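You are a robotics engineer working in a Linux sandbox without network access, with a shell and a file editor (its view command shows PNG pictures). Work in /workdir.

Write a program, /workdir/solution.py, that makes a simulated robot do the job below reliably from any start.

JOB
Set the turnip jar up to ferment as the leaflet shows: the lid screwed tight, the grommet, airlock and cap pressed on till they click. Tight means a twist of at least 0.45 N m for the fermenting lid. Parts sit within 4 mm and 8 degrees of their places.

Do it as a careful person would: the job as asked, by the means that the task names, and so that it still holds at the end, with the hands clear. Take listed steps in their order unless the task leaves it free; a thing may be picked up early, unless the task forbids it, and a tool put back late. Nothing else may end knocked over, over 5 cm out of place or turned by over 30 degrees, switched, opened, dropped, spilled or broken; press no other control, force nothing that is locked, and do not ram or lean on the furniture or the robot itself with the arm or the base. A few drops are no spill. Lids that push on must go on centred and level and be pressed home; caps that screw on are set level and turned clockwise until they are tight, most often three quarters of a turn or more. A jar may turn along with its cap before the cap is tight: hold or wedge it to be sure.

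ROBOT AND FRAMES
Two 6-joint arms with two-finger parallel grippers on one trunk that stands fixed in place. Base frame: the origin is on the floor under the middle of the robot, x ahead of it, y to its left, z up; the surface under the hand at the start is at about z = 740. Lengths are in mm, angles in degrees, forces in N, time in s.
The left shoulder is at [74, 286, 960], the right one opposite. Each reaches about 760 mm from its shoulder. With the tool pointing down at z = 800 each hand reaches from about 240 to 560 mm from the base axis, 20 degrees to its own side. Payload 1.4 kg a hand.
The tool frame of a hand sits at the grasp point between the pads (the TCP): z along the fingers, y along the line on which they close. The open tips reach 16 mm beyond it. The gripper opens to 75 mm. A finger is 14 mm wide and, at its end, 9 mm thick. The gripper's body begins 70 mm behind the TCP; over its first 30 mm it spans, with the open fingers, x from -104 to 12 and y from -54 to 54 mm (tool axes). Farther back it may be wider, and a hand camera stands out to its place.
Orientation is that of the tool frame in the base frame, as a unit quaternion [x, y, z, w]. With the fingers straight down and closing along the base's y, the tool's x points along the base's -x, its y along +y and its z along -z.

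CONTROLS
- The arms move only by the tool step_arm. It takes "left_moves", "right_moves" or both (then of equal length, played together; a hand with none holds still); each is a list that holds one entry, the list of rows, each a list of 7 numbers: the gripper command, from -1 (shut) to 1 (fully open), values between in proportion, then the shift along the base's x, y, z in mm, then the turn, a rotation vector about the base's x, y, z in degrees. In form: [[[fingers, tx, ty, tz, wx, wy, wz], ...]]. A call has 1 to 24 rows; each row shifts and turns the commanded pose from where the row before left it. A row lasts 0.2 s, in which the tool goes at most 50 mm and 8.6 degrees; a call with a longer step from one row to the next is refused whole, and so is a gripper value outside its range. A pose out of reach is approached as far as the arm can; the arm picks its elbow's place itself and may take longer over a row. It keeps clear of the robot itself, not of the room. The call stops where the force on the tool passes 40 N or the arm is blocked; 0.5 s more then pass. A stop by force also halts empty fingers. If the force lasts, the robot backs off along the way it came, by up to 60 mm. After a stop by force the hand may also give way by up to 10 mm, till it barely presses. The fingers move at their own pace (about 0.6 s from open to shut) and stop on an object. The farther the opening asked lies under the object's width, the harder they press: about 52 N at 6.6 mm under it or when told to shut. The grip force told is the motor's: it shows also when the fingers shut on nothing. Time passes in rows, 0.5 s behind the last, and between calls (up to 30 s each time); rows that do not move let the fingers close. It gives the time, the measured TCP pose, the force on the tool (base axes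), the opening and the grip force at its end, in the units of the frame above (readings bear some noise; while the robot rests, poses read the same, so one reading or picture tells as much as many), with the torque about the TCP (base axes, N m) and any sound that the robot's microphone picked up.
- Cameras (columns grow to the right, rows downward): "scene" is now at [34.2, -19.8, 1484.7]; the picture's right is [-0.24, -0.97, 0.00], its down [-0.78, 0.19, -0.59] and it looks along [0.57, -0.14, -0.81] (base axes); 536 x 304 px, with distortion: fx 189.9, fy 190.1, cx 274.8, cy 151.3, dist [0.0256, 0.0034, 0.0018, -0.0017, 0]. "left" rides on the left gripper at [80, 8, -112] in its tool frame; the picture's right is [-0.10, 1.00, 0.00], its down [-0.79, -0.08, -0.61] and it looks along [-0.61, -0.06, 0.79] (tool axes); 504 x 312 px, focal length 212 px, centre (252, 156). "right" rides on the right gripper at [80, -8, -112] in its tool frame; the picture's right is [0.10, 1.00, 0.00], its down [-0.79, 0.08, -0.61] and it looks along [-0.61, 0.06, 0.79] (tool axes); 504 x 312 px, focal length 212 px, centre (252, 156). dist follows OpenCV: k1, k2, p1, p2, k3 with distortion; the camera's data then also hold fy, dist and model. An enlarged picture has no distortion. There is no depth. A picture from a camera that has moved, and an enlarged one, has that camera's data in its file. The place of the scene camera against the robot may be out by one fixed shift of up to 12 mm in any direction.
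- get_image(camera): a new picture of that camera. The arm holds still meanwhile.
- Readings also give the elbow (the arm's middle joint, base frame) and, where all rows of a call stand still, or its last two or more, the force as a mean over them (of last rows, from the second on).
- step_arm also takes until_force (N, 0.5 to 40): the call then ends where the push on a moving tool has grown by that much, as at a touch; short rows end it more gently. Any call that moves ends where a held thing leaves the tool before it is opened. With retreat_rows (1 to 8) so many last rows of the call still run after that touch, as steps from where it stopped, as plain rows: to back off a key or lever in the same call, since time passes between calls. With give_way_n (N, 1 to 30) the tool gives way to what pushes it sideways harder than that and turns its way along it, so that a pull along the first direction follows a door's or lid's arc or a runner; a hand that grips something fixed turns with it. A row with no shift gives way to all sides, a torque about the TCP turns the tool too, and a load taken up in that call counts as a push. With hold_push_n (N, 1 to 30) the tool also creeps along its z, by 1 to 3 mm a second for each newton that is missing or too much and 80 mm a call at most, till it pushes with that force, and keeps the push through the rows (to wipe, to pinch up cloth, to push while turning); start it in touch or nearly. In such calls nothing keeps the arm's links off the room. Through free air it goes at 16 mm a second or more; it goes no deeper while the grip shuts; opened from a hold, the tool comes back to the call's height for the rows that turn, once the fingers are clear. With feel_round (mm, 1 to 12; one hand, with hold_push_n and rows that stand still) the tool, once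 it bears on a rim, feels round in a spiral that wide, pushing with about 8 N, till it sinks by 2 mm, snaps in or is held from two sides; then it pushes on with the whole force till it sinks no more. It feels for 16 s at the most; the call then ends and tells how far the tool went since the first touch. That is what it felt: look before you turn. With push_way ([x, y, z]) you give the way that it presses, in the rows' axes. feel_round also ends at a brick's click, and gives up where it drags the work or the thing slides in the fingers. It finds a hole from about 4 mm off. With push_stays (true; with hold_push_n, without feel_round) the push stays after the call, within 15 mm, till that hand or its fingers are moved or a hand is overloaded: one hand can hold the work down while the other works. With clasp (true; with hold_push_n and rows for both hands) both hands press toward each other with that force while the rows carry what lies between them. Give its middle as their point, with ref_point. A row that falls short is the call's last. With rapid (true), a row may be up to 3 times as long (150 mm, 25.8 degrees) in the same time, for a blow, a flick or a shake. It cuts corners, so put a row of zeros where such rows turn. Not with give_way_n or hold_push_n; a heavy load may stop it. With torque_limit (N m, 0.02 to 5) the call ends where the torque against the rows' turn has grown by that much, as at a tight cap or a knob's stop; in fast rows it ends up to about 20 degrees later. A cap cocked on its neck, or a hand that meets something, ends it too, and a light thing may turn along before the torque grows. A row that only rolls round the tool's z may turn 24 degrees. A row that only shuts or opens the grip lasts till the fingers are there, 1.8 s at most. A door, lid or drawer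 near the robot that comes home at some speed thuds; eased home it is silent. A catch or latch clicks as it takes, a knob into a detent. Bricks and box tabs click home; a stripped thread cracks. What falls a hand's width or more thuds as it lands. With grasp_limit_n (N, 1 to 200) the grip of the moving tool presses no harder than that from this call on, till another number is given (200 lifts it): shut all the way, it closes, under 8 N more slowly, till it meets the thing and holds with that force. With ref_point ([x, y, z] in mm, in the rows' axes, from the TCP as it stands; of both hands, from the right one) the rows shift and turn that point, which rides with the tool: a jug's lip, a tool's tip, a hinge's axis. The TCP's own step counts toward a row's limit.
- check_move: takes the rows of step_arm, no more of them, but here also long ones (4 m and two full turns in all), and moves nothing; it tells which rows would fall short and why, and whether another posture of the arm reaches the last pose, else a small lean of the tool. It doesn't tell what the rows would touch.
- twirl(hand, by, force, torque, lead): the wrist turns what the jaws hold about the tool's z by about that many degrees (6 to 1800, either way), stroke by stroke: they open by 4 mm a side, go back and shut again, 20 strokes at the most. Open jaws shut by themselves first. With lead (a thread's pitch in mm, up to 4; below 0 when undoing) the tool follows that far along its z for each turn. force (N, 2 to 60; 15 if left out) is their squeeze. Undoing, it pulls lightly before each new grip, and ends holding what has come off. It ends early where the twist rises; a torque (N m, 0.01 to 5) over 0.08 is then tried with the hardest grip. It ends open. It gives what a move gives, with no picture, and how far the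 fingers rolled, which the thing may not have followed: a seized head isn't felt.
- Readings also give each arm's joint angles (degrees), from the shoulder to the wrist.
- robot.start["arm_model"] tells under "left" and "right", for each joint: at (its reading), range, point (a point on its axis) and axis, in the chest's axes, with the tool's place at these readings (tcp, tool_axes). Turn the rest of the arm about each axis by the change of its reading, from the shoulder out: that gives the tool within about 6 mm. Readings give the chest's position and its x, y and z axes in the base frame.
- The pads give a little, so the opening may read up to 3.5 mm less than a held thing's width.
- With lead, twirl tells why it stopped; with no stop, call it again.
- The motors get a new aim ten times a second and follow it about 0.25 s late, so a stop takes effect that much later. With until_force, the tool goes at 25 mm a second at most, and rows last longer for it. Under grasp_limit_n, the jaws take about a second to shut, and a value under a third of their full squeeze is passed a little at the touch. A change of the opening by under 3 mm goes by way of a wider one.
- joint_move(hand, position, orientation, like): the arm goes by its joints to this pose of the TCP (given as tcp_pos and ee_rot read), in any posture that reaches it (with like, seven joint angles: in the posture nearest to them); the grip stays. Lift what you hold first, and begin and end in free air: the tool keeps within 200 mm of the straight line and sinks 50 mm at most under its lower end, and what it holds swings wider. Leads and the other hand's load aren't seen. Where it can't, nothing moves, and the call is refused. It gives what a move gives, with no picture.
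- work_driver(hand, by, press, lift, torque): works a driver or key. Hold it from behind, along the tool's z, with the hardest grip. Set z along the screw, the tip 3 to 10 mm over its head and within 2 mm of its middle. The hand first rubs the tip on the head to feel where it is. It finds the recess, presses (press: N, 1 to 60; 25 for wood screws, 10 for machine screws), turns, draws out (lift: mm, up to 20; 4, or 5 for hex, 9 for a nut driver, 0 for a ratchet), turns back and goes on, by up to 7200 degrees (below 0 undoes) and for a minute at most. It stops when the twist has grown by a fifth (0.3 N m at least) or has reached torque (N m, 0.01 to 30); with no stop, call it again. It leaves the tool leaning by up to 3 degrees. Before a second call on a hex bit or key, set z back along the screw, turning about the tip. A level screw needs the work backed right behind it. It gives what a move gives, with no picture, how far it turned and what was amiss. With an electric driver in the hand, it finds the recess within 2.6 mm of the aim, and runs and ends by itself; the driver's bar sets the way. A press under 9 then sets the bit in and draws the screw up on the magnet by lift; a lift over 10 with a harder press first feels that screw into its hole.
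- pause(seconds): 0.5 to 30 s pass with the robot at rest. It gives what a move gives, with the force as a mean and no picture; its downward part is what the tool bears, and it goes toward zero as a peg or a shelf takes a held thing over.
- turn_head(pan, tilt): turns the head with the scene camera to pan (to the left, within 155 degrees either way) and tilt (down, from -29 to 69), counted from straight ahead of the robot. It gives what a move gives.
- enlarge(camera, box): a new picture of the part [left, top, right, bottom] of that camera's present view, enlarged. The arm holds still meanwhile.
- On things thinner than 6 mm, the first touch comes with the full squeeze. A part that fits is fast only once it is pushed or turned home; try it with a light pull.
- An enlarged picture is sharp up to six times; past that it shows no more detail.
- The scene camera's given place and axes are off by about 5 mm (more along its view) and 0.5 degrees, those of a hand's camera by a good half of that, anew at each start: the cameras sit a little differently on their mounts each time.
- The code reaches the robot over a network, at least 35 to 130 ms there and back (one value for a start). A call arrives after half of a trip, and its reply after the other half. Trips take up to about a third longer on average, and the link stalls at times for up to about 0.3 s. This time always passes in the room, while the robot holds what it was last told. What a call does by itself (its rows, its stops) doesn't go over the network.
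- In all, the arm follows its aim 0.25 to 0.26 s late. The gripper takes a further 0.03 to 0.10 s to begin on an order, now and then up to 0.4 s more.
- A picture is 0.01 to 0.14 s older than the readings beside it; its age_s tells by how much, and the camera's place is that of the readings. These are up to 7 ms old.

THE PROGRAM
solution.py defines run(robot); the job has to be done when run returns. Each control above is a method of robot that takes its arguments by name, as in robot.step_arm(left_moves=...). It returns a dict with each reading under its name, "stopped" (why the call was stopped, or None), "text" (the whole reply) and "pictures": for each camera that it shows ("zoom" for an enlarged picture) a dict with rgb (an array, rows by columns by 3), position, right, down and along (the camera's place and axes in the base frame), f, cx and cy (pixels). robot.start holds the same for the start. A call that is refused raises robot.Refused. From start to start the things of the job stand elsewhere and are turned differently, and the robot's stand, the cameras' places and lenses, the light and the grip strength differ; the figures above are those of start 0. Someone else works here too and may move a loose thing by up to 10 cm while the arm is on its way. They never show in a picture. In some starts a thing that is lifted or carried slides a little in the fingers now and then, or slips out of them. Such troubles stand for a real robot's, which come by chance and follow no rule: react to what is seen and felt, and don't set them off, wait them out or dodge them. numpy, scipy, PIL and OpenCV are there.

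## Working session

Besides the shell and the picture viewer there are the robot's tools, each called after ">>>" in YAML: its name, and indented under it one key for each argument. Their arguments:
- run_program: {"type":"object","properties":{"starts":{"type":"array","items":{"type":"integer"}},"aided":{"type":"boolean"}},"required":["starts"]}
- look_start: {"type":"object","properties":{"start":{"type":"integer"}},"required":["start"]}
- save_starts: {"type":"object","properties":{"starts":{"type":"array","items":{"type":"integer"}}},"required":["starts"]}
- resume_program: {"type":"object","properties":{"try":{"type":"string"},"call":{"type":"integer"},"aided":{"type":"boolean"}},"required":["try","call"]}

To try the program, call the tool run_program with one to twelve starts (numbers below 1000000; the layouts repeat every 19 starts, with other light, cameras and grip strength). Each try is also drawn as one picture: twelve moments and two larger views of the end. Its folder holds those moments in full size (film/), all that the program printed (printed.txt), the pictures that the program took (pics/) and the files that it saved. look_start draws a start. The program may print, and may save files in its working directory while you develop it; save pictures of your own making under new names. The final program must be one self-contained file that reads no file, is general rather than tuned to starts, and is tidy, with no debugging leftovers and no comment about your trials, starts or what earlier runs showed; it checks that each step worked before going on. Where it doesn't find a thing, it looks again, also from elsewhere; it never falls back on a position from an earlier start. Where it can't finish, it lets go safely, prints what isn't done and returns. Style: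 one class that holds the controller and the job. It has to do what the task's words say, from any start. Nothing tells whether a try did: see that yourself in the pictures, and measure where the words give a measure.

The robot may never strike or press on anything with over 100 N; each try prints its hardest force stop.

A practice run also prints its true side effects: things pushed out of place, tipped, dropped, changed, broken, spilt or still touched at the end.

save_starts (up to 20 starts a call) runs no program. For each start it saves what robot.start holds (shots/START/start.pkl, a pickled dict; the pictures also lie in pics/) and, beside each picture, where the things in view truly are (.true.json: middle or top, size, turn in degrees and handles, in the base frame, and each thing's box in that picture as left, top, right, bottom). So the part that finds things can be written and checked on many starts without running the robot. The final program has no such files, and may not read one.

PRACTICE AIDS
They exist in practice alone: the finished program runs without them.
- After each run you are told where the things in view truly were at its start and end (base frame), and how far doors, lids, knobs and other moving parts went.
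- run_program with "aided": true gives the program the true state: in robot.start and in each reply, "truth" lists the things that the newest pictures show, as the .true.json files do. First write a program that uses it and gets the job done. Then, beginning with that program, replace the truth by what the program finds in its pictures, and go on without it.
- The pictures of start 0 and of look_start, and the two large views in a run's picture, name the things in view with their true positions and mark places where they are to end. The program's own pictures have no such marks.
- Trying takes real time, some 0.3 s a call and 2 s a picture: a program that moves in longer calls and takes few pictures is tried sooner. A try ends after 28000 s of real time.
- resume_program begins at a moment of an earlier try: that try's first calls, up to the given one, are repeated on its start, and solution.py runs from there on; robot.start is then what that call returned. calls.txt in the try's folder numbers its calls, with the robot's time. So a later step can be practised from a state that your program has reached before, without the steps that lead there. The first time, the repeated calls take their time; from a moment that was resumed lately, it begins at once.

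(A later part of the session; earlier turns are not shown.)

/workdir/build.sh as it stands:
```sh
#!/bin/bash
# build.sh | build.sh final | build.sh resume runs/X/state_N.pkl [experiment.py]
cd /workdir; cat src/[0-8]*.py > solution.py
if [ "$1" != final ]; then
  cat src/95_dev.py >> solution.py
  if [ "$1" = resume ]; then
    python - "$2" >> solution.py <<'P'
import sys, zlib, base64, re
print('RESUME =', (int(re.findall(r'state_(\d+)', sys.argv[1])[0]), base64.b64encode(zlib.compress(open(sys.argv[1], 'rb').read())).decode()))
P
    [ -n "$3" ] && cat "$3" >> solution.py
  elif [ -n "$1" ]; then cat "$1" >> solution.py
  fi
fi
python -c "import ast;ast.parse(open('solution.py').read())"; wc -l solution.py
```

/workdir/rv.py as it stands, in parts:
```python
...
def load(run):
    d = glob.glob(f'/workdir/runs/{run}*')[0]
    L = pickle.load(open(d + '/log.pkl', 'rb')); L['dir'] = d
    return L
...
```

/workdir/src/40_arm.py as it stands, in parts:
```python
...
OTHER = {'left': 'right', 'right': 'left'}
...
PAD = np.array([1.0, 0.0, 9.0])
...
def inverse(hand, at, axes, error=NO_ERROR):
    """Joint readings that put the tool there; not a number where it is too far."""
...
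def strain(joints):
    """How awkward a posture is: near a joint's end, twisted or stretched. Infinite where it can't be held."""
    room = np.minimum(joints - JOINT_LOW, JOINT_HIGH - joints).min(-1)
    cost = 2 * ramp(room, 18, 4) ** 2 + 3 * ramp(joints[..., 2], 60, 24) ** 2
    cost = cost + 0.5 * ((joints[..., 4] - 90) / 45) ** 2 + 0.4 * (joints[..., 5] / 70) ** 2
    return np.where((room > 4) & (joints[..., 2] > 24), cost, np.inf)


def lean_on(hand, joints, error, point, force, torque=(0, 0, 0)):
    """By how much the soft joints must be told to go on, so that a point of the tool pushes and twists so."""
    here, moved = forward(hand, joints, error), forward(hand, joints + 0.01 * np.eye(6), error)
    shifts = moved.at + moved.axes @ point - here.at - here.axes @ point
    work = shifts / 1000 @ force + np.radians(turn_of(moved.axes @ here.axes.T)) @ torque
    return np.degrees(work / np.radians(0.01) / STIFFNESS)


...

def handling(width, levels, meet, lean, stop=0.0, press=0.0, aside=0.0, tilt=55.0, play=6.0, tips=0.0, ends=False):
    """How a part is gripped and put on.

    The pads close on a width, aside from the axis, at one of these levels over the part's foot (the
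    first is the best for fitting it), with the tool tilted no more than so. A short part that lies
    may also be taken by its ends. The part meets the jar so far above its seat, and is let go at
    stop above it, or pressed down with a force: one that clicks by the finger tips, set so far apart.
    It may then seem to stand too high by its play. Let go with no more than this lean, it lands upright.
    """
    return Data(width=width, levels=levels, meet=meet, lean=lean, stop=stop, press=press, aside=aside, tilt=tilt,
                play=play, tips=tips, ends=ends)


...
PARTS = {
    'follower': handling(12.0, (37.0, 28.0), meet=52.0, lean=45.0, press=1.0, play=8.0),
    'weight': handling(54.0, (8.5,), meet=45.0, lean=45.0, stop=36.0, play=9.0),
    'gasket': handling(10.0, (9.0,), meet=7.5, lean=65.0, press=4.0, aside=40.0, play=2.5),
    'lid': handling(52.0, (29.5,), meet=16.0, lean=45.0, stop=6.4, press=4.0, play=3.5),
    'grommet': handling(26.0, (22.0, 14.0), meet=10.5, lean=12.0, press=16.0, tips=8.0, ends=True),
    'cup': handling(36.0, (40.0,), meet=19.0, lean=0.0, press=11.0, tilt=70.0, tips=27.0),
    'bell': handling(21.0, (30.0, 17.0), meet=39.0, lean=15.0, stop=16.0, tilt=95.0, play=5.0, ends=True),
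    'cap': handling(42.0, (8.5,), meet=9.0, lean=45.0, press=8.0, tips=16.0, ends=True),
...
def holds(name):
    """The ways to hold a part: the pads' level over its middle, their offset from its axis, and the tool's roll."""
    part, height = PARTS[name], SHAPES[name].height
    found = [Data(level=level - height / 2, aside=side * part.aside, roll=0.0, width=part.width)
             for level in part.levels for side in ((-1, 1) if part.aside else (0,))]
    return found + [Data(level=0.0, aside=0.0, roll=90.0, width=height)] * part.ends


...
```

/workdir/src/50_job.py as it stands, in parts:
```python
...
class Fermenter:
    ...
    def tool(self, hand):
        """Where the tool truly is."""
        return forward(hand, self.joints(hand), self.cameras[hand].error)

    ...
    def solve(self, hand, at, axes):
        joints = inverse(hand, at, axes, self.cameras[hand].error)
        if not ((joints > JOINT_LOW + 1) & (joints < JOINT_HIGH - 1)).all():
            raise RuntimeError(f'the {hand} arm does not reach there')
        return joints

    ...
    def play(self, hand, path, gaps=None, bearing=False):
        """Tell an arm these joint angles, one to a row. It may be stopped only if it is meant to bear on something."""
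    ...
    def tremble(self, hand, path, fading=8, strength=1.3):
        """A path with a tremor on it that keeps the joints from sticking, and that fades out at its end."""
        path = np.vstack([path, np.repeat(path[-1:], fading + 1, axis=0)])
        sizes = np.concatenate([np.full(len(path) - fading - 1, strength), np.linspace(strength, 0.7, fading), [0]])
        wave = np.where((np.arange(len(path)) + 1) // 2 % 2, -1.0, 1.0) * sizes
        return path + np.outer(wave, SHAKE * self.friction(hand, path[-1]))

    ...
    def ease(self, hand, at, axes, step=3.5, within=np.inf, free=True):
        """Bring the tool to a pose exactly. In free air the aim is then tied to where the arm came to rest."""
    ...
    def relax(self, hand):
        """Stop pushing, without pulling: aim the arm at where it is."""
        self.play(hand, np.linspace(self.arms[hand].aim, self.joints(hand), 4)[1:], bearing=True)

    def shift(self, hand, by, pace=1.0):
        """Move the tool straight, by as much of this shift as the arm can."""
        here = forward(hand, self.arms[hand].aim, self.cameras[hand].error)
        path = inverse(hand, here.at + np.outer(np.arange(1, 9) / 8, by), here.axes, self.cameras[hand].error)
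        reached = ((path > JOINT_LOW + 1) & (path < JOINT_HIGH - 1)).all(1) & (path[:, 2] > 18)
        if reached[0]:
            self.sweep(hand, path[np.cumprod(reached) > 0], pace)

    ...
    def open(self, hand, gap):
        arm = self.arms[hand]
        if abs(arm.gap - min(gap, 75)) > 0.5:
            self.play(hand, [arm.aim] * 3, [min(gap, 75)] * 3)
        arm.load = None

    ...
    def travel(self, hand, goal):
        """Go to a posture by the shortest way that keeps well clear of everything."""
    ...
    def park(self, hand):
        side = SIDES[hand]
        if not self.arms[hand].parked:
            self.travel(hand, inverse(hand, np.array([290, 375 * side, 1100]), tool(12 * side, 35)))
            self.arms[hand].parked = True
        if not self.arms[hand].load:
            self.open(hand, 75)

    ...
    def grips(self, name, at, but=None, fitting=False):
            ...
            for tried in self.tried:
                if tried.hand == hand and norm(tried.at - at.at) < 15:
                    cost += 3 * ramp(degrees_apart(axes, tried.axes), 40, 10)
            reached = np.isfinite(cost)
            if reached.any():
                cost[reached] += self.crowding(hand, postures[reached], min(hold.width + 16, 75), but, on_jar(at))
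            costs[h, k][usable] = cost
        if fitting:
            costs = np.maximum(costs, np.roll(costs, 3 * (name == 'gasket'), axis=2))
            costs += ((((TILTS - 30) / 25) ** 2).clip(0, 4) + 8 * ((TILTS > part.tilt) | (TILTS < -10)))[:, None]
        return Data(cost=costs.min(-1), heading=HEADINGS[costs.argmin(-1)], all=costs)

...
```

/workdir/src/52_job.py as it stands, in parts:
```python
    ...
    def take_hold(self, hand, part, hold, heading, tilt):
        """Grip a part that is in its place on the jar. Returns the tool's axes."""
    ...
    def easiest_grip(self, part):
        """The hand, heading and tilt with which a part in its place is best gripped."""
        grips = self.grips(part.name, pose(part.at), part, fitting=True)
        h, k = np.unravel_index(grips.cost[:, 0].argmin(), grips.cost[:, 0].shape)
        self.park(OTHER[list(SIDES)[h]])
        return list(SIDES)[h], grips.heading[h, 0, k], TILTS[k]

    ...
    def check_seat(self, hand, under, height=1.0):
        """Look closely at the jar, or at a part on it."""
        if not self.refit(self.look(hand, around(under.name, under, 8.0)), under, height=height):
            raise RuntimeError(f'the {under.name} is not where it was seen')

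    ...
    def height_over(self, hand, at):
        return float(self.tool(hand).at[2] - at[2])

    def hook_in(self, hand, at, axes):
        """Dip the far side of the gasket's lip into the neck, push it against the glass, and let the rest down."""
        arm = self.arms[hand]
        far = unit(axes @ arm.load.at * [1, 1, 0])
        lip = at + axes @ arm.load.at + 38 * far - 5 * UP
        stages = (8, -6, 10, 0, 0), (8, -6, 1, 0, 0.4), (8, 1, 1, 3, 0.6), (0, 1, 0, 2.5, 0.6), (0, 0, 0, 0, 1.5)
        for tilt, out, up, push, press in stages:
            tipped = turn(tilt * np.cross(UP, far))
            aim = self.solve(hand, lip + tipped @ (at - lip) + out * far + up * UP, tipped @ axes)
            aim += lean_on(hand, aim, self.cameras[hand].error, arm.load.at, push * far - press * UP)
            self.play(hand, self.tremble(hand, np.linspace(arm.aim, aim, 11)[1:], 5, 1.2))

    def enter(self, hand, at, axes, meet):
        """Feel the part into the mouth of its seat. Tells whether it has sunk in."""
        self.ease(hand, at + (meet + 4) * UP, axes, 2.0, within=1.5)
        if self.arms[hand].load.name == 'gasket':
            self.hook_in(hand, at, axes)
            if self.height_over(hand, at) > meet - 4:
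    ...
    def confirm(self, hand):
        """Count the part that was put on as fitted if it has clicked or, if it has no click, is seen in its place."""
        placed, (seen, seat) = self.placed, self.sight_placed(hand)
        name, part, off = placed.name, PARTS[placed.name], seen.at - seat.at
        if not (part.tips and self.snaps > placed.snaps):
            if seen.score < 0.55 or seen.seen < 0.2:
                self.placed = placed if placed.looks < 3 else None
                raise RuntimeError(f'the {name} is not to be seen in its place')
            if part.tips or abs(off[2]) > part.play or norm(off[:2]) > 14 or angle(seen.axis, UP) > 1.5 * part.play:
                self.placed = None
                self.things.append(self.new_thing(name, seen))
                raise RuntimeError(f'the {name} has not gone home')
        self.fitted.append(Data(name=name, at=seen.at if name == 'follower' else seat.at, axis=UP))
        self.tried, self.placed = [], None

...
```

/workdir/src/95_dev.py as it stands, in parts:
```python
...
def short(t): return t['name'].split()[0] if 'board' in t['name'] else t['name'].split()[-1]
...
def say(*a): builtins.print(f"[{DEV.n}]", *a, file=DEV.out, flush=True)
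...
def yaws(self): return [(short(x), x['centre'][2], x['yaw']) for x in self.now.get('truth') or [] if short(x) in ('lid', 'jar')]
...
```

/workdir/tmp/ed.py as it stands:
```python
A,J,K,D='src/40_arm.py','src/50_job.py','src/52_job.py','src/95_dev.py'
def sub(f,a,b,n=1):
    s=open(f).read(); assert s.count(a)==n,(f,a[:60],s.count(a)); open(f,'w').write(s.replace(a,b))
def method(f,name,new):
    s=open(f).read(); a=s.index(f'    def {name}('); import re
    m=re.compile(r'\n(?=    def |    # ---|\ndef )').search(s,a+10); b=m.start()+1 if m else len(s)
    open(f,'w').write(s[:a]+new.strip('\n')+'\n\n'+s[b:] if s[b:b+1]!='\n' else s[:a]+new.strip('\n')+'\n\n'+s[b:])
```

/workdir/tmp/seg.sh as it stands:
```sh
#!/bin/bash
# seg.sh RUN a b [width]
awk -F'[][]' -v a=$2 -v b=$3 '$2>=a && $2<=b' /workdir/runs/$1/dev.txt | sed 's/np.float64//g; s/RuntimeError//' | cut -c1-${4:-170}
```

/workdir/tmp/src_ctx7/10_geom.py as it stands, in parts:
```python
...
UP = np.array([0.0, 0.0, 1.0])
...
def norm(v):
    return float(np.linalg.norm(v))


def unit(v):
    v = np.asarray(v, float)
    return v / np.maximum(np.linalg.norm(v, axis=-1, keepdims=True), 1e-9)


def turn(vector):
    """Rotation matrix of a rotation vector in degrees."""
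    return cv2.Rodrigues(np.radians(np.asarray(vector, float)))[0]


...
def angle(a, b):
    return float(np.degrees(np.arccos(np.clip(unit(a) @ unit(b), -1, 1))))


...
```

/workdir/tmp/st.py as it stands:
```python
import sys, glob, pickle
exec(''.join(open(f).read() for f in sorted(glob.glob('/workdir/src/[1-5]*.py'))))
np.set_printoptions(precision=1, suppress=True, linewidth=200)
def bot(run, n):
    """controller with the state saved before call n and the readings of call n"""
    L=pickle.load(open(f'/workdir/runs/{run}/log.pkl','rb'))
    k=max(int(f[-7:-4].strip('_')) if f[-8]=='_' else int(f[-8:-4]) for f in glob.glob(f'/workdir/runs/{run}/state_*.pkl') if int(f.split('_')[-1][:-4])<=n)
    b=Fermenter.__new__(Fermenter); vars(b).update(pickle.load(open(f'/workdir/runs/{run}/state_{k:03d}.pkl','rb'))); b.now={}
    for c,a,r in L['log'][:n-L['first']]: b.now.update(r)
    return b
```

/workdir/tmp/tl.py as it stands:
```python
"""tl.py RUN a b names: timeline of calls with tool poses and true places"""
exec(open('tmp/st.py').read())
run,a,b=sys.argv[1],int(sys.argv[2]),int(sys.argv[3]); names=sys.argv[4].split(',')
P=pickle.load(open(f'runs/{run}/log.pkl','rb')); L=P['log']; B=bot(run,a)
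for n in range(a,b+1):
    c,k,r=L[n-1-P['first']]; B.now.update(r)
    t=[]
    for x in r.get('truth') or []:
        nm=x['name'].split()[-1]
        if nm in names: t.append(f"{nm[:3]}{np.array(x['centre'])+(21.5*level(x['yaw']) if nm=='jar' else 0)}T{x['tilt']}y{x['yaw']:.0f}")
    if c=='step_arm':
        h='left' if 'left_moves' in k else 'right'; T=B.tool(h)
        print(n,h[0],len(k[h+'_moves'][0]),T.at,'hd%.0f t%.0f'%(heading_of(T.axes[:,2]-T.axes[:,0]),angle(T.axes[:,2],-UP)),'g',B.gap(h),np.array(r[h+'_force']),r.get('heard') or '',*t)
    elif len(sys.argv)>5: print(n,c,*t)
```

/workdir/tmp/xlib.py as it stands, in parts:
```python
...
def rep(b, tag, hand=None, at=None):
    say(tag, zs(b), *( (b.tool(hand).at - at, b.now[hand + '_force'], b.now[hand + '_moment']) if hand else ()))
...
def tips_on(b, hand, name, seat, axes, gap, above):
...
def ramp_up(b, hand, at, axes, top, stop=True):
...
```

```bash
cd /workdir; grep "X \|RAISE\|RESYNC\|pick\|onward" runs/039_start55/dev.txt | cut -c1-170; cat runs/039_start55/printed.txt | tail -8
```

```text
[192] RESYNC left [ 0.  -1.   1.6 -0.8  0.1 -0.1]
[196] pick gasket hd-20 left L4 a-40 r0 tilt40 cost-0.8 to hd-60 
[205] onward left L4 a-40 r0 tilt40 cost1.1 to hd-60 
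[217] X Bh (2, 2, 2)  (-4 5 10 T12) (0 2 10 T12) (0 0 5 T2) (0 0 1 T2) [439.6 -75.8]
[224] X Bh (-2, 2, -2)  (-7 4 8 T11) (-3 4 9 T12) (4 1 7 T5) (4 1 7 T5) [439.6 -76.8]
[233] X Bh (2, -2, -2)  (-2 2 8 T11) (0 0 8 T11) (0 0 0 T0) (0 0 0 T0) [439.6 -76.8]
[240] X Bh (-2, -2, 2)  (-8 -1 7 T12) (10 -1 13 T9) (10 -2 8 T4) (3 -1 8 T3) [439.6 -76.8]
[247] X Bh (0, 3, 0)  (-5 5 10 T11) (-2 4 10 T11) (2 2 6 T4) (3 2 6 T4) [439.6 -76.8]
[256] X Bh (0, -3, 0)  (-6 1 8 T13) (-6 1 9 T14) (1 -1 0 T0) (-0 -0 0 T0) [439.2 -77.2]
[263] X By (2, 2, 2)  (-3 4 10 T13) (0 1 10 T13) (1 -0 0 T0) (-0 0 1 T1) [439.2 -77.2]
[270] X By (-2, 2, -2)  (-7 2 8 T12) (-6 1 8 T13) (0 1 1 T2) (1 1 1 T1) [439.2 -78.2]
[279] X By (2, -2, -2)  (-4 -2 9 T11) (0 -1 9 T12) (1 0 0 T0) (1 0 0 T0) [439.6 -78.3]
[286] X By (-2, -2, 2)  (-7 1 8 T12) (-6 0 7 T12) (-0 1 1 T1) (-0 1 1 T1) [439.6 -78.3]
[293] X By (0, 3, 0)  (-5 2 7 T10) (-5 2 8 T11) (-0 1 0 T0) (-0 1 0 T0) [439.6 -78.3]
[300] X By (0, -3, 0)  (-7 -0 8 T13) (-6 -0 8 T14) (2 1 6 T0) (0 0 0 T0) [438.9 -79.5]
[307] X Oy (2, 2, 2)  (-4 2 10 T9) (3 1 12 T8) (22 6 8 T3) (13 5 7 T2) [439.6 -78.3]
[314] X Oy (-2, 2, -2)  (-10 1 8 T8) (1 0 8 T8) (1 0 1 T1) (-0 1 0 T1) [439.6 -78.3]
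[321] X Oy (2, -2, -2)  (-3 -1 7 T8) (1 0 8 T9) (1 0 1 T1) (1 0 0 T0) [439.6 -78.3]
[328] X Oy (-2, -2, 2)  (-10 -2 12 T8) (20 1 13 T5) (17 2 8 T3) (8 1 7 T2) [439.6 -78.3]
[335] X Oy (0, 3, 0)  (-7 4 9 T8) (23 4 16 T5) (19 7 8 T3) (10 5 7 T3) [439.6 -78.3]
[342] X Oy (0, -3, 0)  (-7 -3 10 T8) (2 -2 11 T8) (20 1 8 T3) (13 1 7 T2) [439.6 -78.3]
```

```bash
cd /workdir && cat > tmp/e1.py <<'E'
exec(open('tmp/ed.py').read())
sub(J,'''            costs = np.maximum(costs, np.roll(costs, 3 * (name == 'gasket'), axis=2))
''','')
method(K,'hook_in','''
    def hook_in(self, hand, at, axes):
        """Dip the far side of the gasket's lip into the neck, push it against the glass, and let the rest down."""
        arm, error = self.arms[hand], self.cameras[hand].error
        far = unit(axes @ arm.load.at * [1, 1, 0])
        lip = at + axes @ arm.load.at + 38 * far - 5 * UP
        dips, outs, ups, pushes, presses = np.array([(1, -6, 10, 0, 0), (1, -6, -1, 0, 1), (1, 1, -1, 1.5, 2),
                                                     (0, 1, 0, 1.5, 2), (0, 0, 0, 0, 1.5)]).T
        for degrees in (12, 9, 6):
            tipped = np.array([turn(degrees * dip * np.cross(UP, far)) for dip in dips])
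            places = lip + tipped @ (at - lip) + np.outer(outs, far) + np.outer(ups, UP)
            if np.isfinite(strain(inverse(hand, places, tipped @ axes, error))).all():
                break
        for posture, push, press in zip(self.solve(hand, places, tipped @ axes), pushes, presses):
            aim = posture + lean_on(hand, posture, error, arm.load.at, push * far - press * UP)
            self.play(hand, self.tremble(hand, np.linspace(arm.aim, aim, 11)[1:], 5, 1.2))
''')
sub(K,"if part.tips or abs(off[2]) > part.play or norm(off[:2]) > 14 or angle(seen.axis, UP) > 1.5 * part.play:",
      "if part.tips or not -9 < off[2] < part.play[0] or norm(off[:2]) > 14 or angle(seen.axis, UP) > part.play[1]:")
sub(A,"tilt=55.0, play=6.0, tips=0.0, ends=False):","tilt=55.0, play=(), tips=0.0, ends=False):")
sub(A,"It may then seem to stand too high by its play.","It may then seem too high and askew by its play.")
sub(A,"press=1.0, play=8.0)","press=1.0, play=(8.0, 12.0))")
sub(A,"stop=36.0, play=9.0)","stop=36.0, play=(9.0, 13.0))")
sub(A,"aside=40.0, play=2.5)","aside=40.0, play=(3.2, 3.2))")
sub(A,"press=4.0, play=3.5)","press=4.0, play=(3.5, 5.0))")
sub(A,"tilt=95.0, play=5.0,","tilt=95.0, play=(5.0, 8.0),")
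E
python tmp/e1.py; cat tmp/xlib.py > tmp/xp.py; cat >> tmp/xp.py <<'E'
def cupz(b): return [(short(x)[:3], x['centre'], x['tilt']) for x in b.now['truth'] if short(x) in ('grommet', 'cup') ]
def pull(b, hand, axes, top):
    at = b.tool(hand).at
    for f in range(1, top + 1):
        push(b, hand, at, axes, -f)
        if b.height_over(hand, at) > 10: break
    b.relax(hand); rep(b, 'pulled with %d' % f, hand, at)
def experiment(b):
    cup = b.fitted[6]
    hand, heading, tilt = b.easiest_grip(cup)
    b.park(OTHER[hand]); axes = tool(heading, tilt)
    top = cup.at + 34 * UP
    b.travel(hand, b.solve(hand, top + 45 * UP, axes))
    b.ease(hand, top + 35 * UP, axes); b.check_seat(hand, cup)
    top = cup.at + 34 * UP
    say('X lateral', cupz(b))
    b.open(hand, 75)
    y = axes[:, 1]
    at = top - 6 * UP - axes @ PAD + (37.5 - 17.8) * y
    b.ease(hand, at - 6 * y, axes); b.ease(hand, at - 1 * y, axes, 1.0)
    posture = b.solve(hand, at, axes); clicks = b.clicks
    for f in np.arange(0.5, 9, 0.5):
        aim = posture + lean_on(hand, posture, b.cameras[hand].error, PAD - [0, 37, 0], f * y)
        b.play(hand, b.tremble(hand, np.array([aim]), 2, 0.8), bearing=True)
        say('X f%.1f' % f, (b.tool(hand).at - at) @ y, np.array(b.now[hand + '_force']) @ y, cupz(b), yaws(b)[0])
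        if b.clicks < clicks: break
    b.relax(hand); b.ease(hand, at - 6 * y, axes); b.shift(hand, 30 * UP, 0.3)
    say('X vertical', cupz(b))
    at = tips_on(b, hand, 'cup', cup, axes, 27, 2)
    ramp_up(b, hand, at, axes, 24, stop=False)
    say('X pull', cupz(b))
    axes = b.take_hold(hand, cup, holds('cup')[0], heading, tilt)
    pull(b, hand, axes, 14)
    say('X end', cupz(b))
E
./build.sh resume runs/036_start55/state_503.pkl tmp/xp.py
```

```text
2453 solution.py
```

>>> resume_program:
  try: "036_start55"
  call: 503
  aided: true

```text
start 55: the program ran to its end; ended at 1184 s after 85 calls; force stops 0; side effects: pj lock is still touched; picture: runs/040_start55/film.png
truly, at the start (base frame, mm): turnip jar middle [450.0, -57.0, 815.0], turned -119.0 degrees; pickle follower middle [448.0, 100.0, 772.0], turned 2.0 degrees; stoneware weight middle [415.0, 192.0, 755.0], turned 171.0 degrees; stoneware weight middle [558.0, 330.0, 752.0], turned -44.0 degrees; jar gasket middle [596.0, 138.0, 761.0], turned -86.0 degrees; airlock bell middle [681.0, -396.0, 750.0], turned -96.0 degrees; fermenting lid middle [615.0, -151.0, 763.0], turned 152.0 degrees; airlock cup middle [375.0, -390.0, 774.0], turned 0.0 degrees; airlock cap middle [381.0, -198.0, 752.0], turned 137.0 degrees; grey fermenting board middle [526.0, -305.0, 754.0], turned -90.0 degrees; white fermenting board middle [537.0, 189.0, 748.0], turned -86.0 degrees
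truly, at the end (base frame, mm): turnip jar middle [450.0, -57.0, 815.0], turned -122.0 degrees; pickle follower middle [438.0, -77.0, 862.0], turned -23.0 degrees; stoneware weight middle [438.0, -77.0, 849.0], turned 145.0 degrees; stoneware weight middle [439.0, -78.0, 863.0], turned -170.0 degrees; airlock bell middle [455.0, -97.0, 995.0], turned -98.0 degrees; fermenting lid middle [439.0, -75.0, 895.0], turned -28.0 degrees; lid grommet middle [462.0, -99.0, 958.0], turned 82.0 degrees; airlock cup middle [459.0, -97.0, 984.0], turned 39.0 degrees; airlock cap middle [381.0, -198.0, 752.0], turned 137.0 degrees; grey fermenting board middle [526.0, -305.0, 754.0], turned -90.0 degrees; white fermenting board middle [537.0, 189.0, 748.0], turned -86.0 degrees; fermenting leaflet middle [837.0, -72.0, 873.0], turned -83.0 degrees
```

```bash
cd /workdir; cut -c1-190 runs/040_start55/dev.txt | tail -60; cat runs/040_start55/printed.txt | tail -8
```

```text
[508] refit cup sc0.78/0.92 [441.8 -74.7 941.6] T0.8 err[3.8 1.3 0.6] T0 y39 
[508] X lateral [('gro', [438.0, -76.0, 915.0], 0), ('cup', [438.0, -76.0, 941.0], 0)]
[512] X f0.5 0.1838379382391184 -0.8629256035314233 [('gro', [438.0, -76.0, 915.0], 0), ('cup', [438.0, -76.0, 941.0], 0)] ('jar', 815.0, -122.0)
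[513] X f1.0 4.500075073978671 -0.10125581099838554 [('gro', [438.0, -76.0, 915.0], 2), ('cup', [439.0, -75.0, 942.0], 2)] ('jar', 815.0, -122.0)
[514] X f1.5 5.632885530628496 -0.7783701264622219 [('gro', [438.0, -76.0, 915.0], 3), ('cup', [439.0, -75.0, 942.0], 3)] ('jar', 815.0, -122.0)
[515] X f2.0 7.028190344433732 -1.428182730987136 [('gro', [438.0, -75.0, 915.0], 4), ('cup', [439.0, -74.0, 942.0], 4)] ('jar', 815.0, -122.0)
[516] X f2.5 7.665674385491556 -1.4414344522493086 [('gro', [438.0, -75.0, 915.0], 5), ('cup', [440.0, -74.0, 942.0], 5)] ('jar', 815.0, -122.0)
[517] X f3.0 8.555344054428613 -1.2353464480811744 [('gro', [438.0, -75.0, 915.0], 5), ('cup', [440.0, -74.0, 942.0], 5)] ('jar', 815.0, -122.0)
[518] X f3.5 9.535670719099528 -2.839665128045088 [('gro', [438.0, -75.0, 915.0], 6), ('cup', [440.0, -73.0, 942.0], 6)] ('jar', 815.0, -122.0)
[519] X f4.0 10.160560281580604 -2.303434017861803 [('gro', [438.0, -75.0, 915.0], 7), ('cup', [441.0, -73.0, 942.0], 7)] ('jar', 815.0, -122.0)
[520] X f4.5 11.279071837092037 -3.0201757276078056 [('gro', [438.0, -75.0, 915.0], 8), ('cup', [441.0, -73.0, 942.0], 8)] ('jar', 815.0, -122.0)
[521] X f5.0 12.561922652918216 -2.8000377337629216 [('gro', [438.0, -75.0, 916.0], 9), ('cup', [442.0, -73.0, 942.0], 9)] ('jar', 815.0, -122.0)
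[522] X f5.5 13.96557982938486 -3.5766835538916375 [('gro', [439.0, -75.0, 916.0], 10), ('cup', [442.0, -72.0, 942.0], 10)] ('jar', 815.0, -122.0)
[523] X f6.0 15.650122365462662 -3.081804144324025 [('gro', [439.0, -74.0, 916.0], 11), ('cup', [443.0, -71.0, 942.0], 11)] ('jar', 815.0, -122.0)
[524] X f6.5 17.352280894646437 -4.208869786568439 [('gro', [440.0, -74.0, 916.0], 12), ('cup', [444.0, -71.0, 942.0], 12)] ('jar', 815.0, -122.0)
[525] X f7.0 21.45985533322317 -4.273148547537093 [('gro', [443.0, -72.0, 917.0], 13), ('cup', [448.0, -68.0, 943.0], 14)] ('jar', 816.0, -122.0)
[526] X f7.5 26.60601926895041 -3.044827094294293 [('gro', [446.0, -69.0, 918.0], 15), ('cup', [451.0, -65.0, 944.0], 15)] ('jar', 816.0, -122.0)
[527] X f8.0 30.073188185469746 -3.2913407611591707 [('gro', [448.0, -67.0, 919.0], 17), ('cup', [454.0, -62.0, 944.0], 17)] ('jar', 817.0, -122.0)
[528] X f8.5 37.018715164495056 -3.064177772475912 [('gro', [453.0, -64.0, 920.0], 19), ('cup', [459.0, -58.0, 945.0], 19)] ('jar', 817.0, -122.0)
[530] HEARD pop [-2.9, 2.2, -1.0]
[531] X vertical [('gro', [439.0, -75.0, 917.0], 11), ('cup', [443.0, -71.0, 944.0], 11)]
[536] tips on cup go917/11 cp944/11 [ 0.2 -0.6  2.7] [0.9, -1.0, 0.3] [-0.03, -0.01, -0.02]
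[539] F3 go917/10 cp944/11 [-2.3  2.1 -2. ] [1.3, -1.5, 1.8] [-0.02, -0.08, 0.02]
[542] HEARD snap [1.0, 0.0, 3.9]
[542] F6 go917/10 cp943/10 [-4.9  4.6 -4.8] [1.0, 0.0, 3.9] [-0.02, -0.09, 0.0]
[544] F8 go916/10 cp943/10 [-5.6  5.5 -6.1] [0.1, -0.4, 6.0] [0.02, -0.13, -0.02]
[545] F9 go916/10 cp942/10 [-5.8  6.2 -6.7] [0.2, 0.8, 8.1] [0.0, -0.13, 0.0]
[549] F13 go915/10 cp942/10 [-6.7  8.  -9.1] [-0.3, -2.4, 12.9] [0.1, -0.26, 0.06]
[551] F15 go915/9 cp942/9 [-6.9  8.  -9.2] [1.2, -2.0, 13.5] [0.1, -0.24, 0.04]
[554] F18 go915/9 cp941/9 [-7.   8.  -9.3] [0.2, -1.2, 12.8] [0.09, -0.25, 0.09]
[555] F19 go915/8 cp941/9 [-7.1  8.  -9.3] [0.5, -1.9, 12.7] [0.14, -0.24, 0.05]
[556] F20 go915/8 cp941/8 [-7.2  8.  -9.4] [0.2, -2.1, 12.8] [0.1, -0.25, 0.03]
[560] == down from 24
[564] F12 go915/7 cp941/8 [-7.7  6.6 -8.8] [-0.1, -1.4, 11.6] [0.15, -0.17, -0.01]
[565] F9 go915/7 cp941/7 [-6.9  6.6 -8. ] [1.6, -2.7, 9.3] [0.13, -0.15, 0.03]
[567] F3 go915/6 cp941/6 [-6.6  4.7 -5.8] [0.5, -2.0, 3.7] [0.13, -0.01, 0.02]
[568] F0 go915/5 cp942/5 [-4.7  3.  -3.9] [0.1, 0.1, -1.7] [0.08, 0.04, 0.0]
[570] off go915 cp941
[570] X pull [('gro', [439.0, -75.0, 915.0], 0), ('cup', [439.0, -75.0, 941.0], 0)]
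[574] refit cup sc0.76/0.91 [444.3 -74.1 941.8] T1.7 err[5.3 0.9 0.8] T0 y40 
[578] grasp cup gap 34.9 [ 2.4 -2.1  0.9] [-0.6, -0.7, 0.8]
[579] F-1 go917 cp944 [0.4 0.2 2.5] [-5.0, 4.5, -3.2] [-0.02, -0.01, 0.04]
[580] F-2 go918 cp944 [ 0.2 -0.3  3.5] [-1.6, 1.5, -2.3] [0.01, 0.04, -0.03]
[581] F-3 go918 cp945 [ 0.5 -0.4  3.8] [-4.4, 3.1, -2.7] [0.02, 0.04, 0.03]
[583] F-5 go919 cp945 [ 0.3 -0.9  5. ] [-3.4, 2.1, -3.1] [0.07, 0.03, 0.0]
[584] F-6 go919 cp946 [ 0.2 -1.1  5.7] [-4.4, 3.2, -6.4] [0.04, 0.06, 0.0]
[586] F-8 go920 cp947 [ 0.9 -1.7  7.1] [-4.5, 3.6, -6.2] [0.06, 0.11, 0.05]
[587] F-9 go957/9 cp983/9 [ 19.5 -18.7  42.6] [0.2, -0.7, -3.7] [0.07, 0.1, -0.02]
[588] pulled with 9 go958/9 cp984/9 [ 20.  -18.9  42.1] [-1.7, -0.2, -0.7] [0.01, 0.0, 0.01]
[588] X end [('gro', [462.0, -99.0, 958.0], 9), ('cup', [459.0, -97.0, 984.0], 9)]
[588] END cpu1
```

```bash
cd /workdir && for f in runs/03[156]*/dev.txt; do awk -v f=$f '/--- step/{p=$5} /lean 3.0 [24]/{n++; l=l" "$5$6$7$8} /enter/{ if(n) print substr(f,6,11), p, n, $3, substr(l,1,70); else z[p]++; n=0; l=""} END{for(k in z) print "direct", k, z[k]}' $f; done > tmp/o.txt; grep -v direct tmp/o.txt | sort -k2,2 | cut -c1-110; grep direct tmp/o.txt | awk '{s[$2]+=$3} END{for(k in s) print k, s[k]}'; tmp/seg.sh 036_start47 540 560 170 | cut -c1-170;  python tmp/tl.py 036_start47 550 558 grommet,lid | cut -c1-150
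```

```text
035_start4/ cap 1 True  [-1.40.4-5.8][-1.8,
036_start46 cap 1 True  [-2.9-1.-6.1][-2.2,
036_start55 cap 1 True  [-1.41.5-7.7][0.7,
036_start55 cap 1 True  [0.20.6-5.1]
035_start0/ cup 1 True  [0.2-2.-11.6]
036_start55 cup 1 True  [0.2-0.9-7.
031_start0/ follower 1 True  [-1.8-1.-15.
035_start8/ follower 2 False  [-0.90.3-0.1][-6.1, [-0.50.41.7][5.6,
036_start46 follower 2 False  [-7.43.4-2.7][-4.7, [-4.61.30.5][-3.4,
036_start55 follower 1 True  [-2.1-1.3-8.5][-0.6,
031_start0/ gasket 1 True  [3.35.8-0.
036_start38 gasket 2 False  [6.88.50.4][2.8, [5.29.31.1][1.4,
036_start46 gasket 2 False  [0.44.90.8][3.4, [-2.54.91.1][-6.0,
036_start47 grommet 2 False  [0.31.20.6][-0.5, [0.11.40.9][0.2,
031_start14 lid 2 False  [0.1-0.20.1] [-0.10.20.4][-1.3,
035_start4/ lid 1 True  [-0.9-0.6-9.2][-0.2,
031_start9/ weight 1 True  [-4.52.9-4.4][-1.4,
035_start0/ weight 1 True  [-6.44.1-9.9][-2.8,
035_start4/ weight 1 True  [-5.8-3.1-5.8][2.3,
035_start9/ weight 1 True  [-2.9-0.6-4.]
035_start9/ weight 1 True  [-6.34.5-5.9][0.5,
cap 7
weight 17
lid 10
gasket 15
follower 9
cup 8
grommet 10
[540] inspect grommet sc0.91/1.00 [ 449.4 -274.1  759.2] T61.2 err[ 3.4 -4.1  0.2] T60 y168
[544] grasp grommet gap 24.6 [ 0.8 -0.6  2. ] [0.7, -0.5, -0.1]
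[546] load sc0.93/0.82 n1 gap 24.6 [ 7.   0.6 20.5] phi35 [ 450.1 -274.3  798.5] T60.9 err[ 3.1 -5.3 -0.5] T60 y168
[546] onward right L11 a0 r0 tilt35 cost0.2 to hd40 
[549] sight lid sc0.86/1.00 [434.6  13.5 897.4] T0.9 err[ 2.6 -4.5  2.4] T0 y109
[552] load sc0.92/0.81 n1 gap 24.6 [ 5.9 -0.3 20.4] phi35 [436.1  15.  937.8] T0.5 err[ 2.1 -5.   0.8] T1 y-83
[553] refit lid sc0.84/0.92 [433.9  13.5 896.6] T0.8 err[ 1.9 -4.5  1.6] T0 y109 
[556]   lean 3.0 2.5 [0.3 1.2 0.6] [-0.5, 0.3, 1.3] [434.2  14.9 924.2] T0.5 err[ 2.2 -6.1  1.2] T1 y-83
[557]   lean 3.0 4.5 [0.1 1.4 0.9] [0.2, 0.3, 0.9] [434.   14.9 924.1] T0.2 err[ 2.  -5.1  1.1] T1 y-83
[557] enter False [0.1 1.4 8.8] 10.5
[557] RAISE step ('the grommet does not go in') sc0.84/0.92
[557] >> Trouble: the grommet does not go in
[559] --- step 5 grommet 1184s cpu128
550 r 11 [434.1   9.4 974.3] hd40 t36 g 24.6 [-1.7 -2.4 -1.4]  lid[432.  18. 895.]T0y109 gro[437.  19. 953.]T1y-83
551 r 19 [430.6  10.8 957.9] hd40 t35 g 24.6 [0.2 0.6 0.3]  lid[432.  18. 895.]T0y109 gro[434.  20. 937.]T1y-83
554 r 14 [428.4   8.5 947.3] hd40 t34 g 24.6 [-0.9 -0.3 -0.6]  lid[432.  18. 895.]T0y109 gro[430.  19. 926.]T1y-83
555 r 11 [429.5  10.5 944.7] hd40 t35 g 24.6 [-0.6 -1.3  0.8]  lid[432.  18. 895.]T0y109 gro[432.  21. 924.]T1y-83
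556 r 22 [428.9  10.5 944.3] hd40 t35 g 24.6 [-0.5  0.3  1.3]  lid[432.  18. 895.]T0y109 gro[432.  21. 923.]T1y-83
557 r 22 [428.7  10.6 944.2] hd40 t35 g 24.6 [0.2 0.3 0.9]  lid[432.  18. 895.]T0y109 gro[432.  20. 923.]T1y-83
558 r 3 [429.1  10.9 944.9] hd40 t35 g 24.6 [-0.4  0.7 -0.9]  lid[432.  18. 895.]T0y109 gro[432.  21. 923.]T1y-83
```

```bash
cd /workdir && python tmp/tl.py 036_start55 526 573 cap | cut -c1-120 | awk 'NR<12 || NR%3==0'; tmp/seg.sh 036_start55 572 600 170 | cut -c1-170; tmp/seg.sh 036_start38 556 580 170 | cut -c1-170
```

```text
526 r 14 [437.  -77.4 994.1] hd29 t25 g 41.2 [-0.8 -0.7 -0.9]  cap[435. -75. 984.]T1y177
527 r 12 [437.7 -77.6 989.4] hd29 t27 g 41.2 [1.2 0.4 0.3]  cap[436. -76. 980.]T2y177
528 r 22 [437.6 -77.7 983.2] hd29 t25 g 41.2 [-0.2 -0.5 -1.4]  cap[437. -76. 974.]T1y176
529 r 3 [438.1 -78.  983.6] hd29 t25 g 41.2 [ 0.3 -0.3 -1.3]  cap[437. -76. 974.]T1y176
530 r 3 [438.2 -78.  983.8] hd29 t25 g 56.4 [ 0.1 -0.5 -1. ]  cap[437. -76. 973.]T0y176
531 r 18 [ 436.8  -80.2 1007.7] hd29 t26 g 56.4 [1.1 1.  1.1]  cap[437. -76. 973.]T0y176
532 r 3 [ 436.6  -80.  1007.8] hd29 t26 g 16.4 [1.6 0.4 1.4]  cap[437. -76. 973.]T0y176
533 r 12 [ 436.2  -77.9 1003.1] hd29 t26 g 16.4 [-1.8 -1.3 -0.9]  cap[437. -76. 973.]T0y176
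534 r 8 [437.1 -78.7 998.2] hd29 t26 g 16.4 [-1.1  0.1  0.1]  cap[437. -76. 973.]T0y176
535 r 2 [437.  -78.6 997.9] hd29 t26 g 16.4 [-1.1 -1.2  0.1]  cap[437. -76. 973.]T0y176
536 r 2 [436.9 -78.6 997.7] hd29 t26 g 16.4 [-1.3 -0.9  0. ]  cap[437. -76. 973.]T0y176
537 r 2 [436.3 -78.1 997.3] hd29 t25 g 16.4 [-2.5 -1.2 -1. ]  cap[437. -76. 973.]T0y176
540 r 2 [436.8 -79.  996.7] hd29 t25 g 16.4 [1.1 0.3 5.2]  cap[437. -76. 973.]T1y176
543 r 3 [437.  -78.1 997.7] hd29 t26 g 16.3 [-2.1 -1.   1.2]  cap[437. -76. 974.]T2y176
546 r 2 [436.9 -78.8 999.5] hd29 t26 g 16.4 [3.2 2.3 2.3]  cap[437. -76. 973.]T0y176
549 r 2 [435.6 -78.7 997.2] hd29 t25 g 16.4 [1.5 1.5 3.7]  cap[437. -76. 973.]T0y176
552 r 2 [434.6 -78.3 996.3] hd29 t25 g 16.4 [-0.8 -0.1  3.8]  cap[437. -76. 973.]T1y177
555 r 2 [434.6 -78.7 995. ] hd29 t25 g 16.4 [ 2.5  1.7 10.5]  cap[437. -76. 973.]T4y177
558 r 8 [436.3 -77.9 998.4] hd29 t26 g 16.4 [0.6 0.1 0.7]  cap[437. -76. 973.]T0y176
561 r 2 [436.1 -78.  997.3] hd29 t25 g 16.4 [-1.6 -1.4  1.5]  cap[437. -76. 973.]T0y176
564 r 2 [435.6 -78.4 996.4] hd29 t25 g 16.4 [1.4 0.1 5.7]  cap[437. -76. 973.]T1y176
567 r 2 [435.1 -78.9 995.3] hd29 t25 g 16.4 [-0.7 -0.1  6.7]  cap[437. -76. 973.]T3y176
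570 r 2 [434.5 -78.2 994.3] hd29 t25 g 16.4 [ 0.6 -0.1 10.6]  cap[437. -76. 973.]T3y176
[573] refit cup sc0.95/0.22 [438.9 -76.5 940.1] T0.8 err[ 1.9 -0.5  0.1] T0 y41 
[573] confirm cap sc0.93/1.00 off [1.1 0.8 0.4] [439.8 -76.1 972.8] T0.5 err[ 2.8 -0.1 -0.2] T0 y176
[573] RAISE step ('the cap has not gone home') sc0.93/1.00
[573] >> Trouble: the cap has not gone home
[576] --- step 8 cap 1178s cpu106
[586] survey cap jar [439.9 -77.4 812.8] 59.0
[588] inspect cap sc0.94/1.00 [442.  -76.2 973.6] T0.6 err[ 5.  -0.2  0.6] T0 y176
[588] pick cap hd-40 left L2 a0 r0 tilt40 cost-1.3 to hd-40 
[592] inspect cap sc0.95/1.00 [442.1 -75.1 974.6] T0.6 err[5.1 0.9 1.6] T0 y176
[596] grasp cap gap 40.9 [ 0.2 -0.2 -5.6] [-1.4, 2.2, 0.3]
[598] load sc0.91/0.59 n1 gap 40.9 [-1.9 -0.3  5.6] phi39 [ 442.2  -74.5 1030.7] T0.0 err[6.2 0.5 0.7] T1 y177
[598] onward left L2 a0 r0 tilt40 cost0.4 to hd-40 
[600] sight lid sc0.90/0.89 [440.7 -74.5 895.7] T0.6 err[3.7 1.5 0.7] T0 y-27
[560] refit cup sc0.80/0.63 [546.9  15.5 937.1] T1.2 err[ 4.9  3.5 -2.9] T0 y132 
[560] confirm bell sc0.78/0.81 off [ 1.1 -1.7 -1.3] [547.9  14.  947.3] T0.8 err[ 5.9  2.  -3.7] T0 y127
[560] --- step 8 cap 1176s cpu94
[566] RAISE inspect ('the cap is not where it was seen') sc0.31/0.77
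[566] >> Trouble: the cap is not where it was seen
[568] --- step 8 cap 1192s cpu96
[577] survey cap jar [545.2  16.4 811.9] 228.0
[579] inspect cap sc0.96/1.00 [ 482.4 -478.7  746.3] T0.0 err[-1.6 -1.7 -0.7] T0 y141
[579] pick cap hd-20 right L2 a0 r0 tilt45 cost-0.2 to hd30 
```

```bash
cd /workdir; ls; wc -l src/*; cat build.sh; ls runs | tail -20
```

```text
build.sh
calib_prof.py
dat.py
devlib.py
ev.py
kin.py
mont.py
pics
pt.py
runs
rv.py
shots
solution.py
src
start0
sv.py
tmp
tr.py
vdev.py
vt.py
    72 src/10_geom.py
   122 src/20_shapes.py
   282 src/30_vision.py
   227 src/32_survey.py
   262 src/40_arm.py
   696 src/50_job.py
   604 src/52_job.py
   108 src/95_dev.py
    31 src/base_dev.py
    44 src/kin_dev.py
  2448 total
#!/bin/bash
# build.sh | build.sh final | build.sh resume runs/X/state_N.pkl [experiment.py]
cd /workdir; cat src/[0-8]*.py > solution.py
if [ "$1" != final ]; then
  cat src/95_dev.py >> solution.py
  if [ "$1" = resume ]; then
    python - "$2" >> solution.py <<'P'
import sys, zlib, base64, re
print('RESUME =', (int(re.findall(r'state_(\d+)', sys.argv[1])[0]), base64.b64encode(zlib.compress(open(sys.argv[1], 'rb').read())).decode()))
P
    [ -n "$3" ] && cat "$3" >> solution.py
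  elif [ -n "$1" ]; then cat "$1" >> solution.py
  fi
fi
python -c "import ast;ast.parse(open('solution.py').read())"; wc -l solution.py
030_start6
031_start0
031_start14
031_start18
031_start9
032_start0
033_start0
034_start0
035_start0
035_start4
035_start8
035_start9
036_start38
036_start46
036_start47
036_start55
037_start46
038_start46
039_start55
040_start55
```

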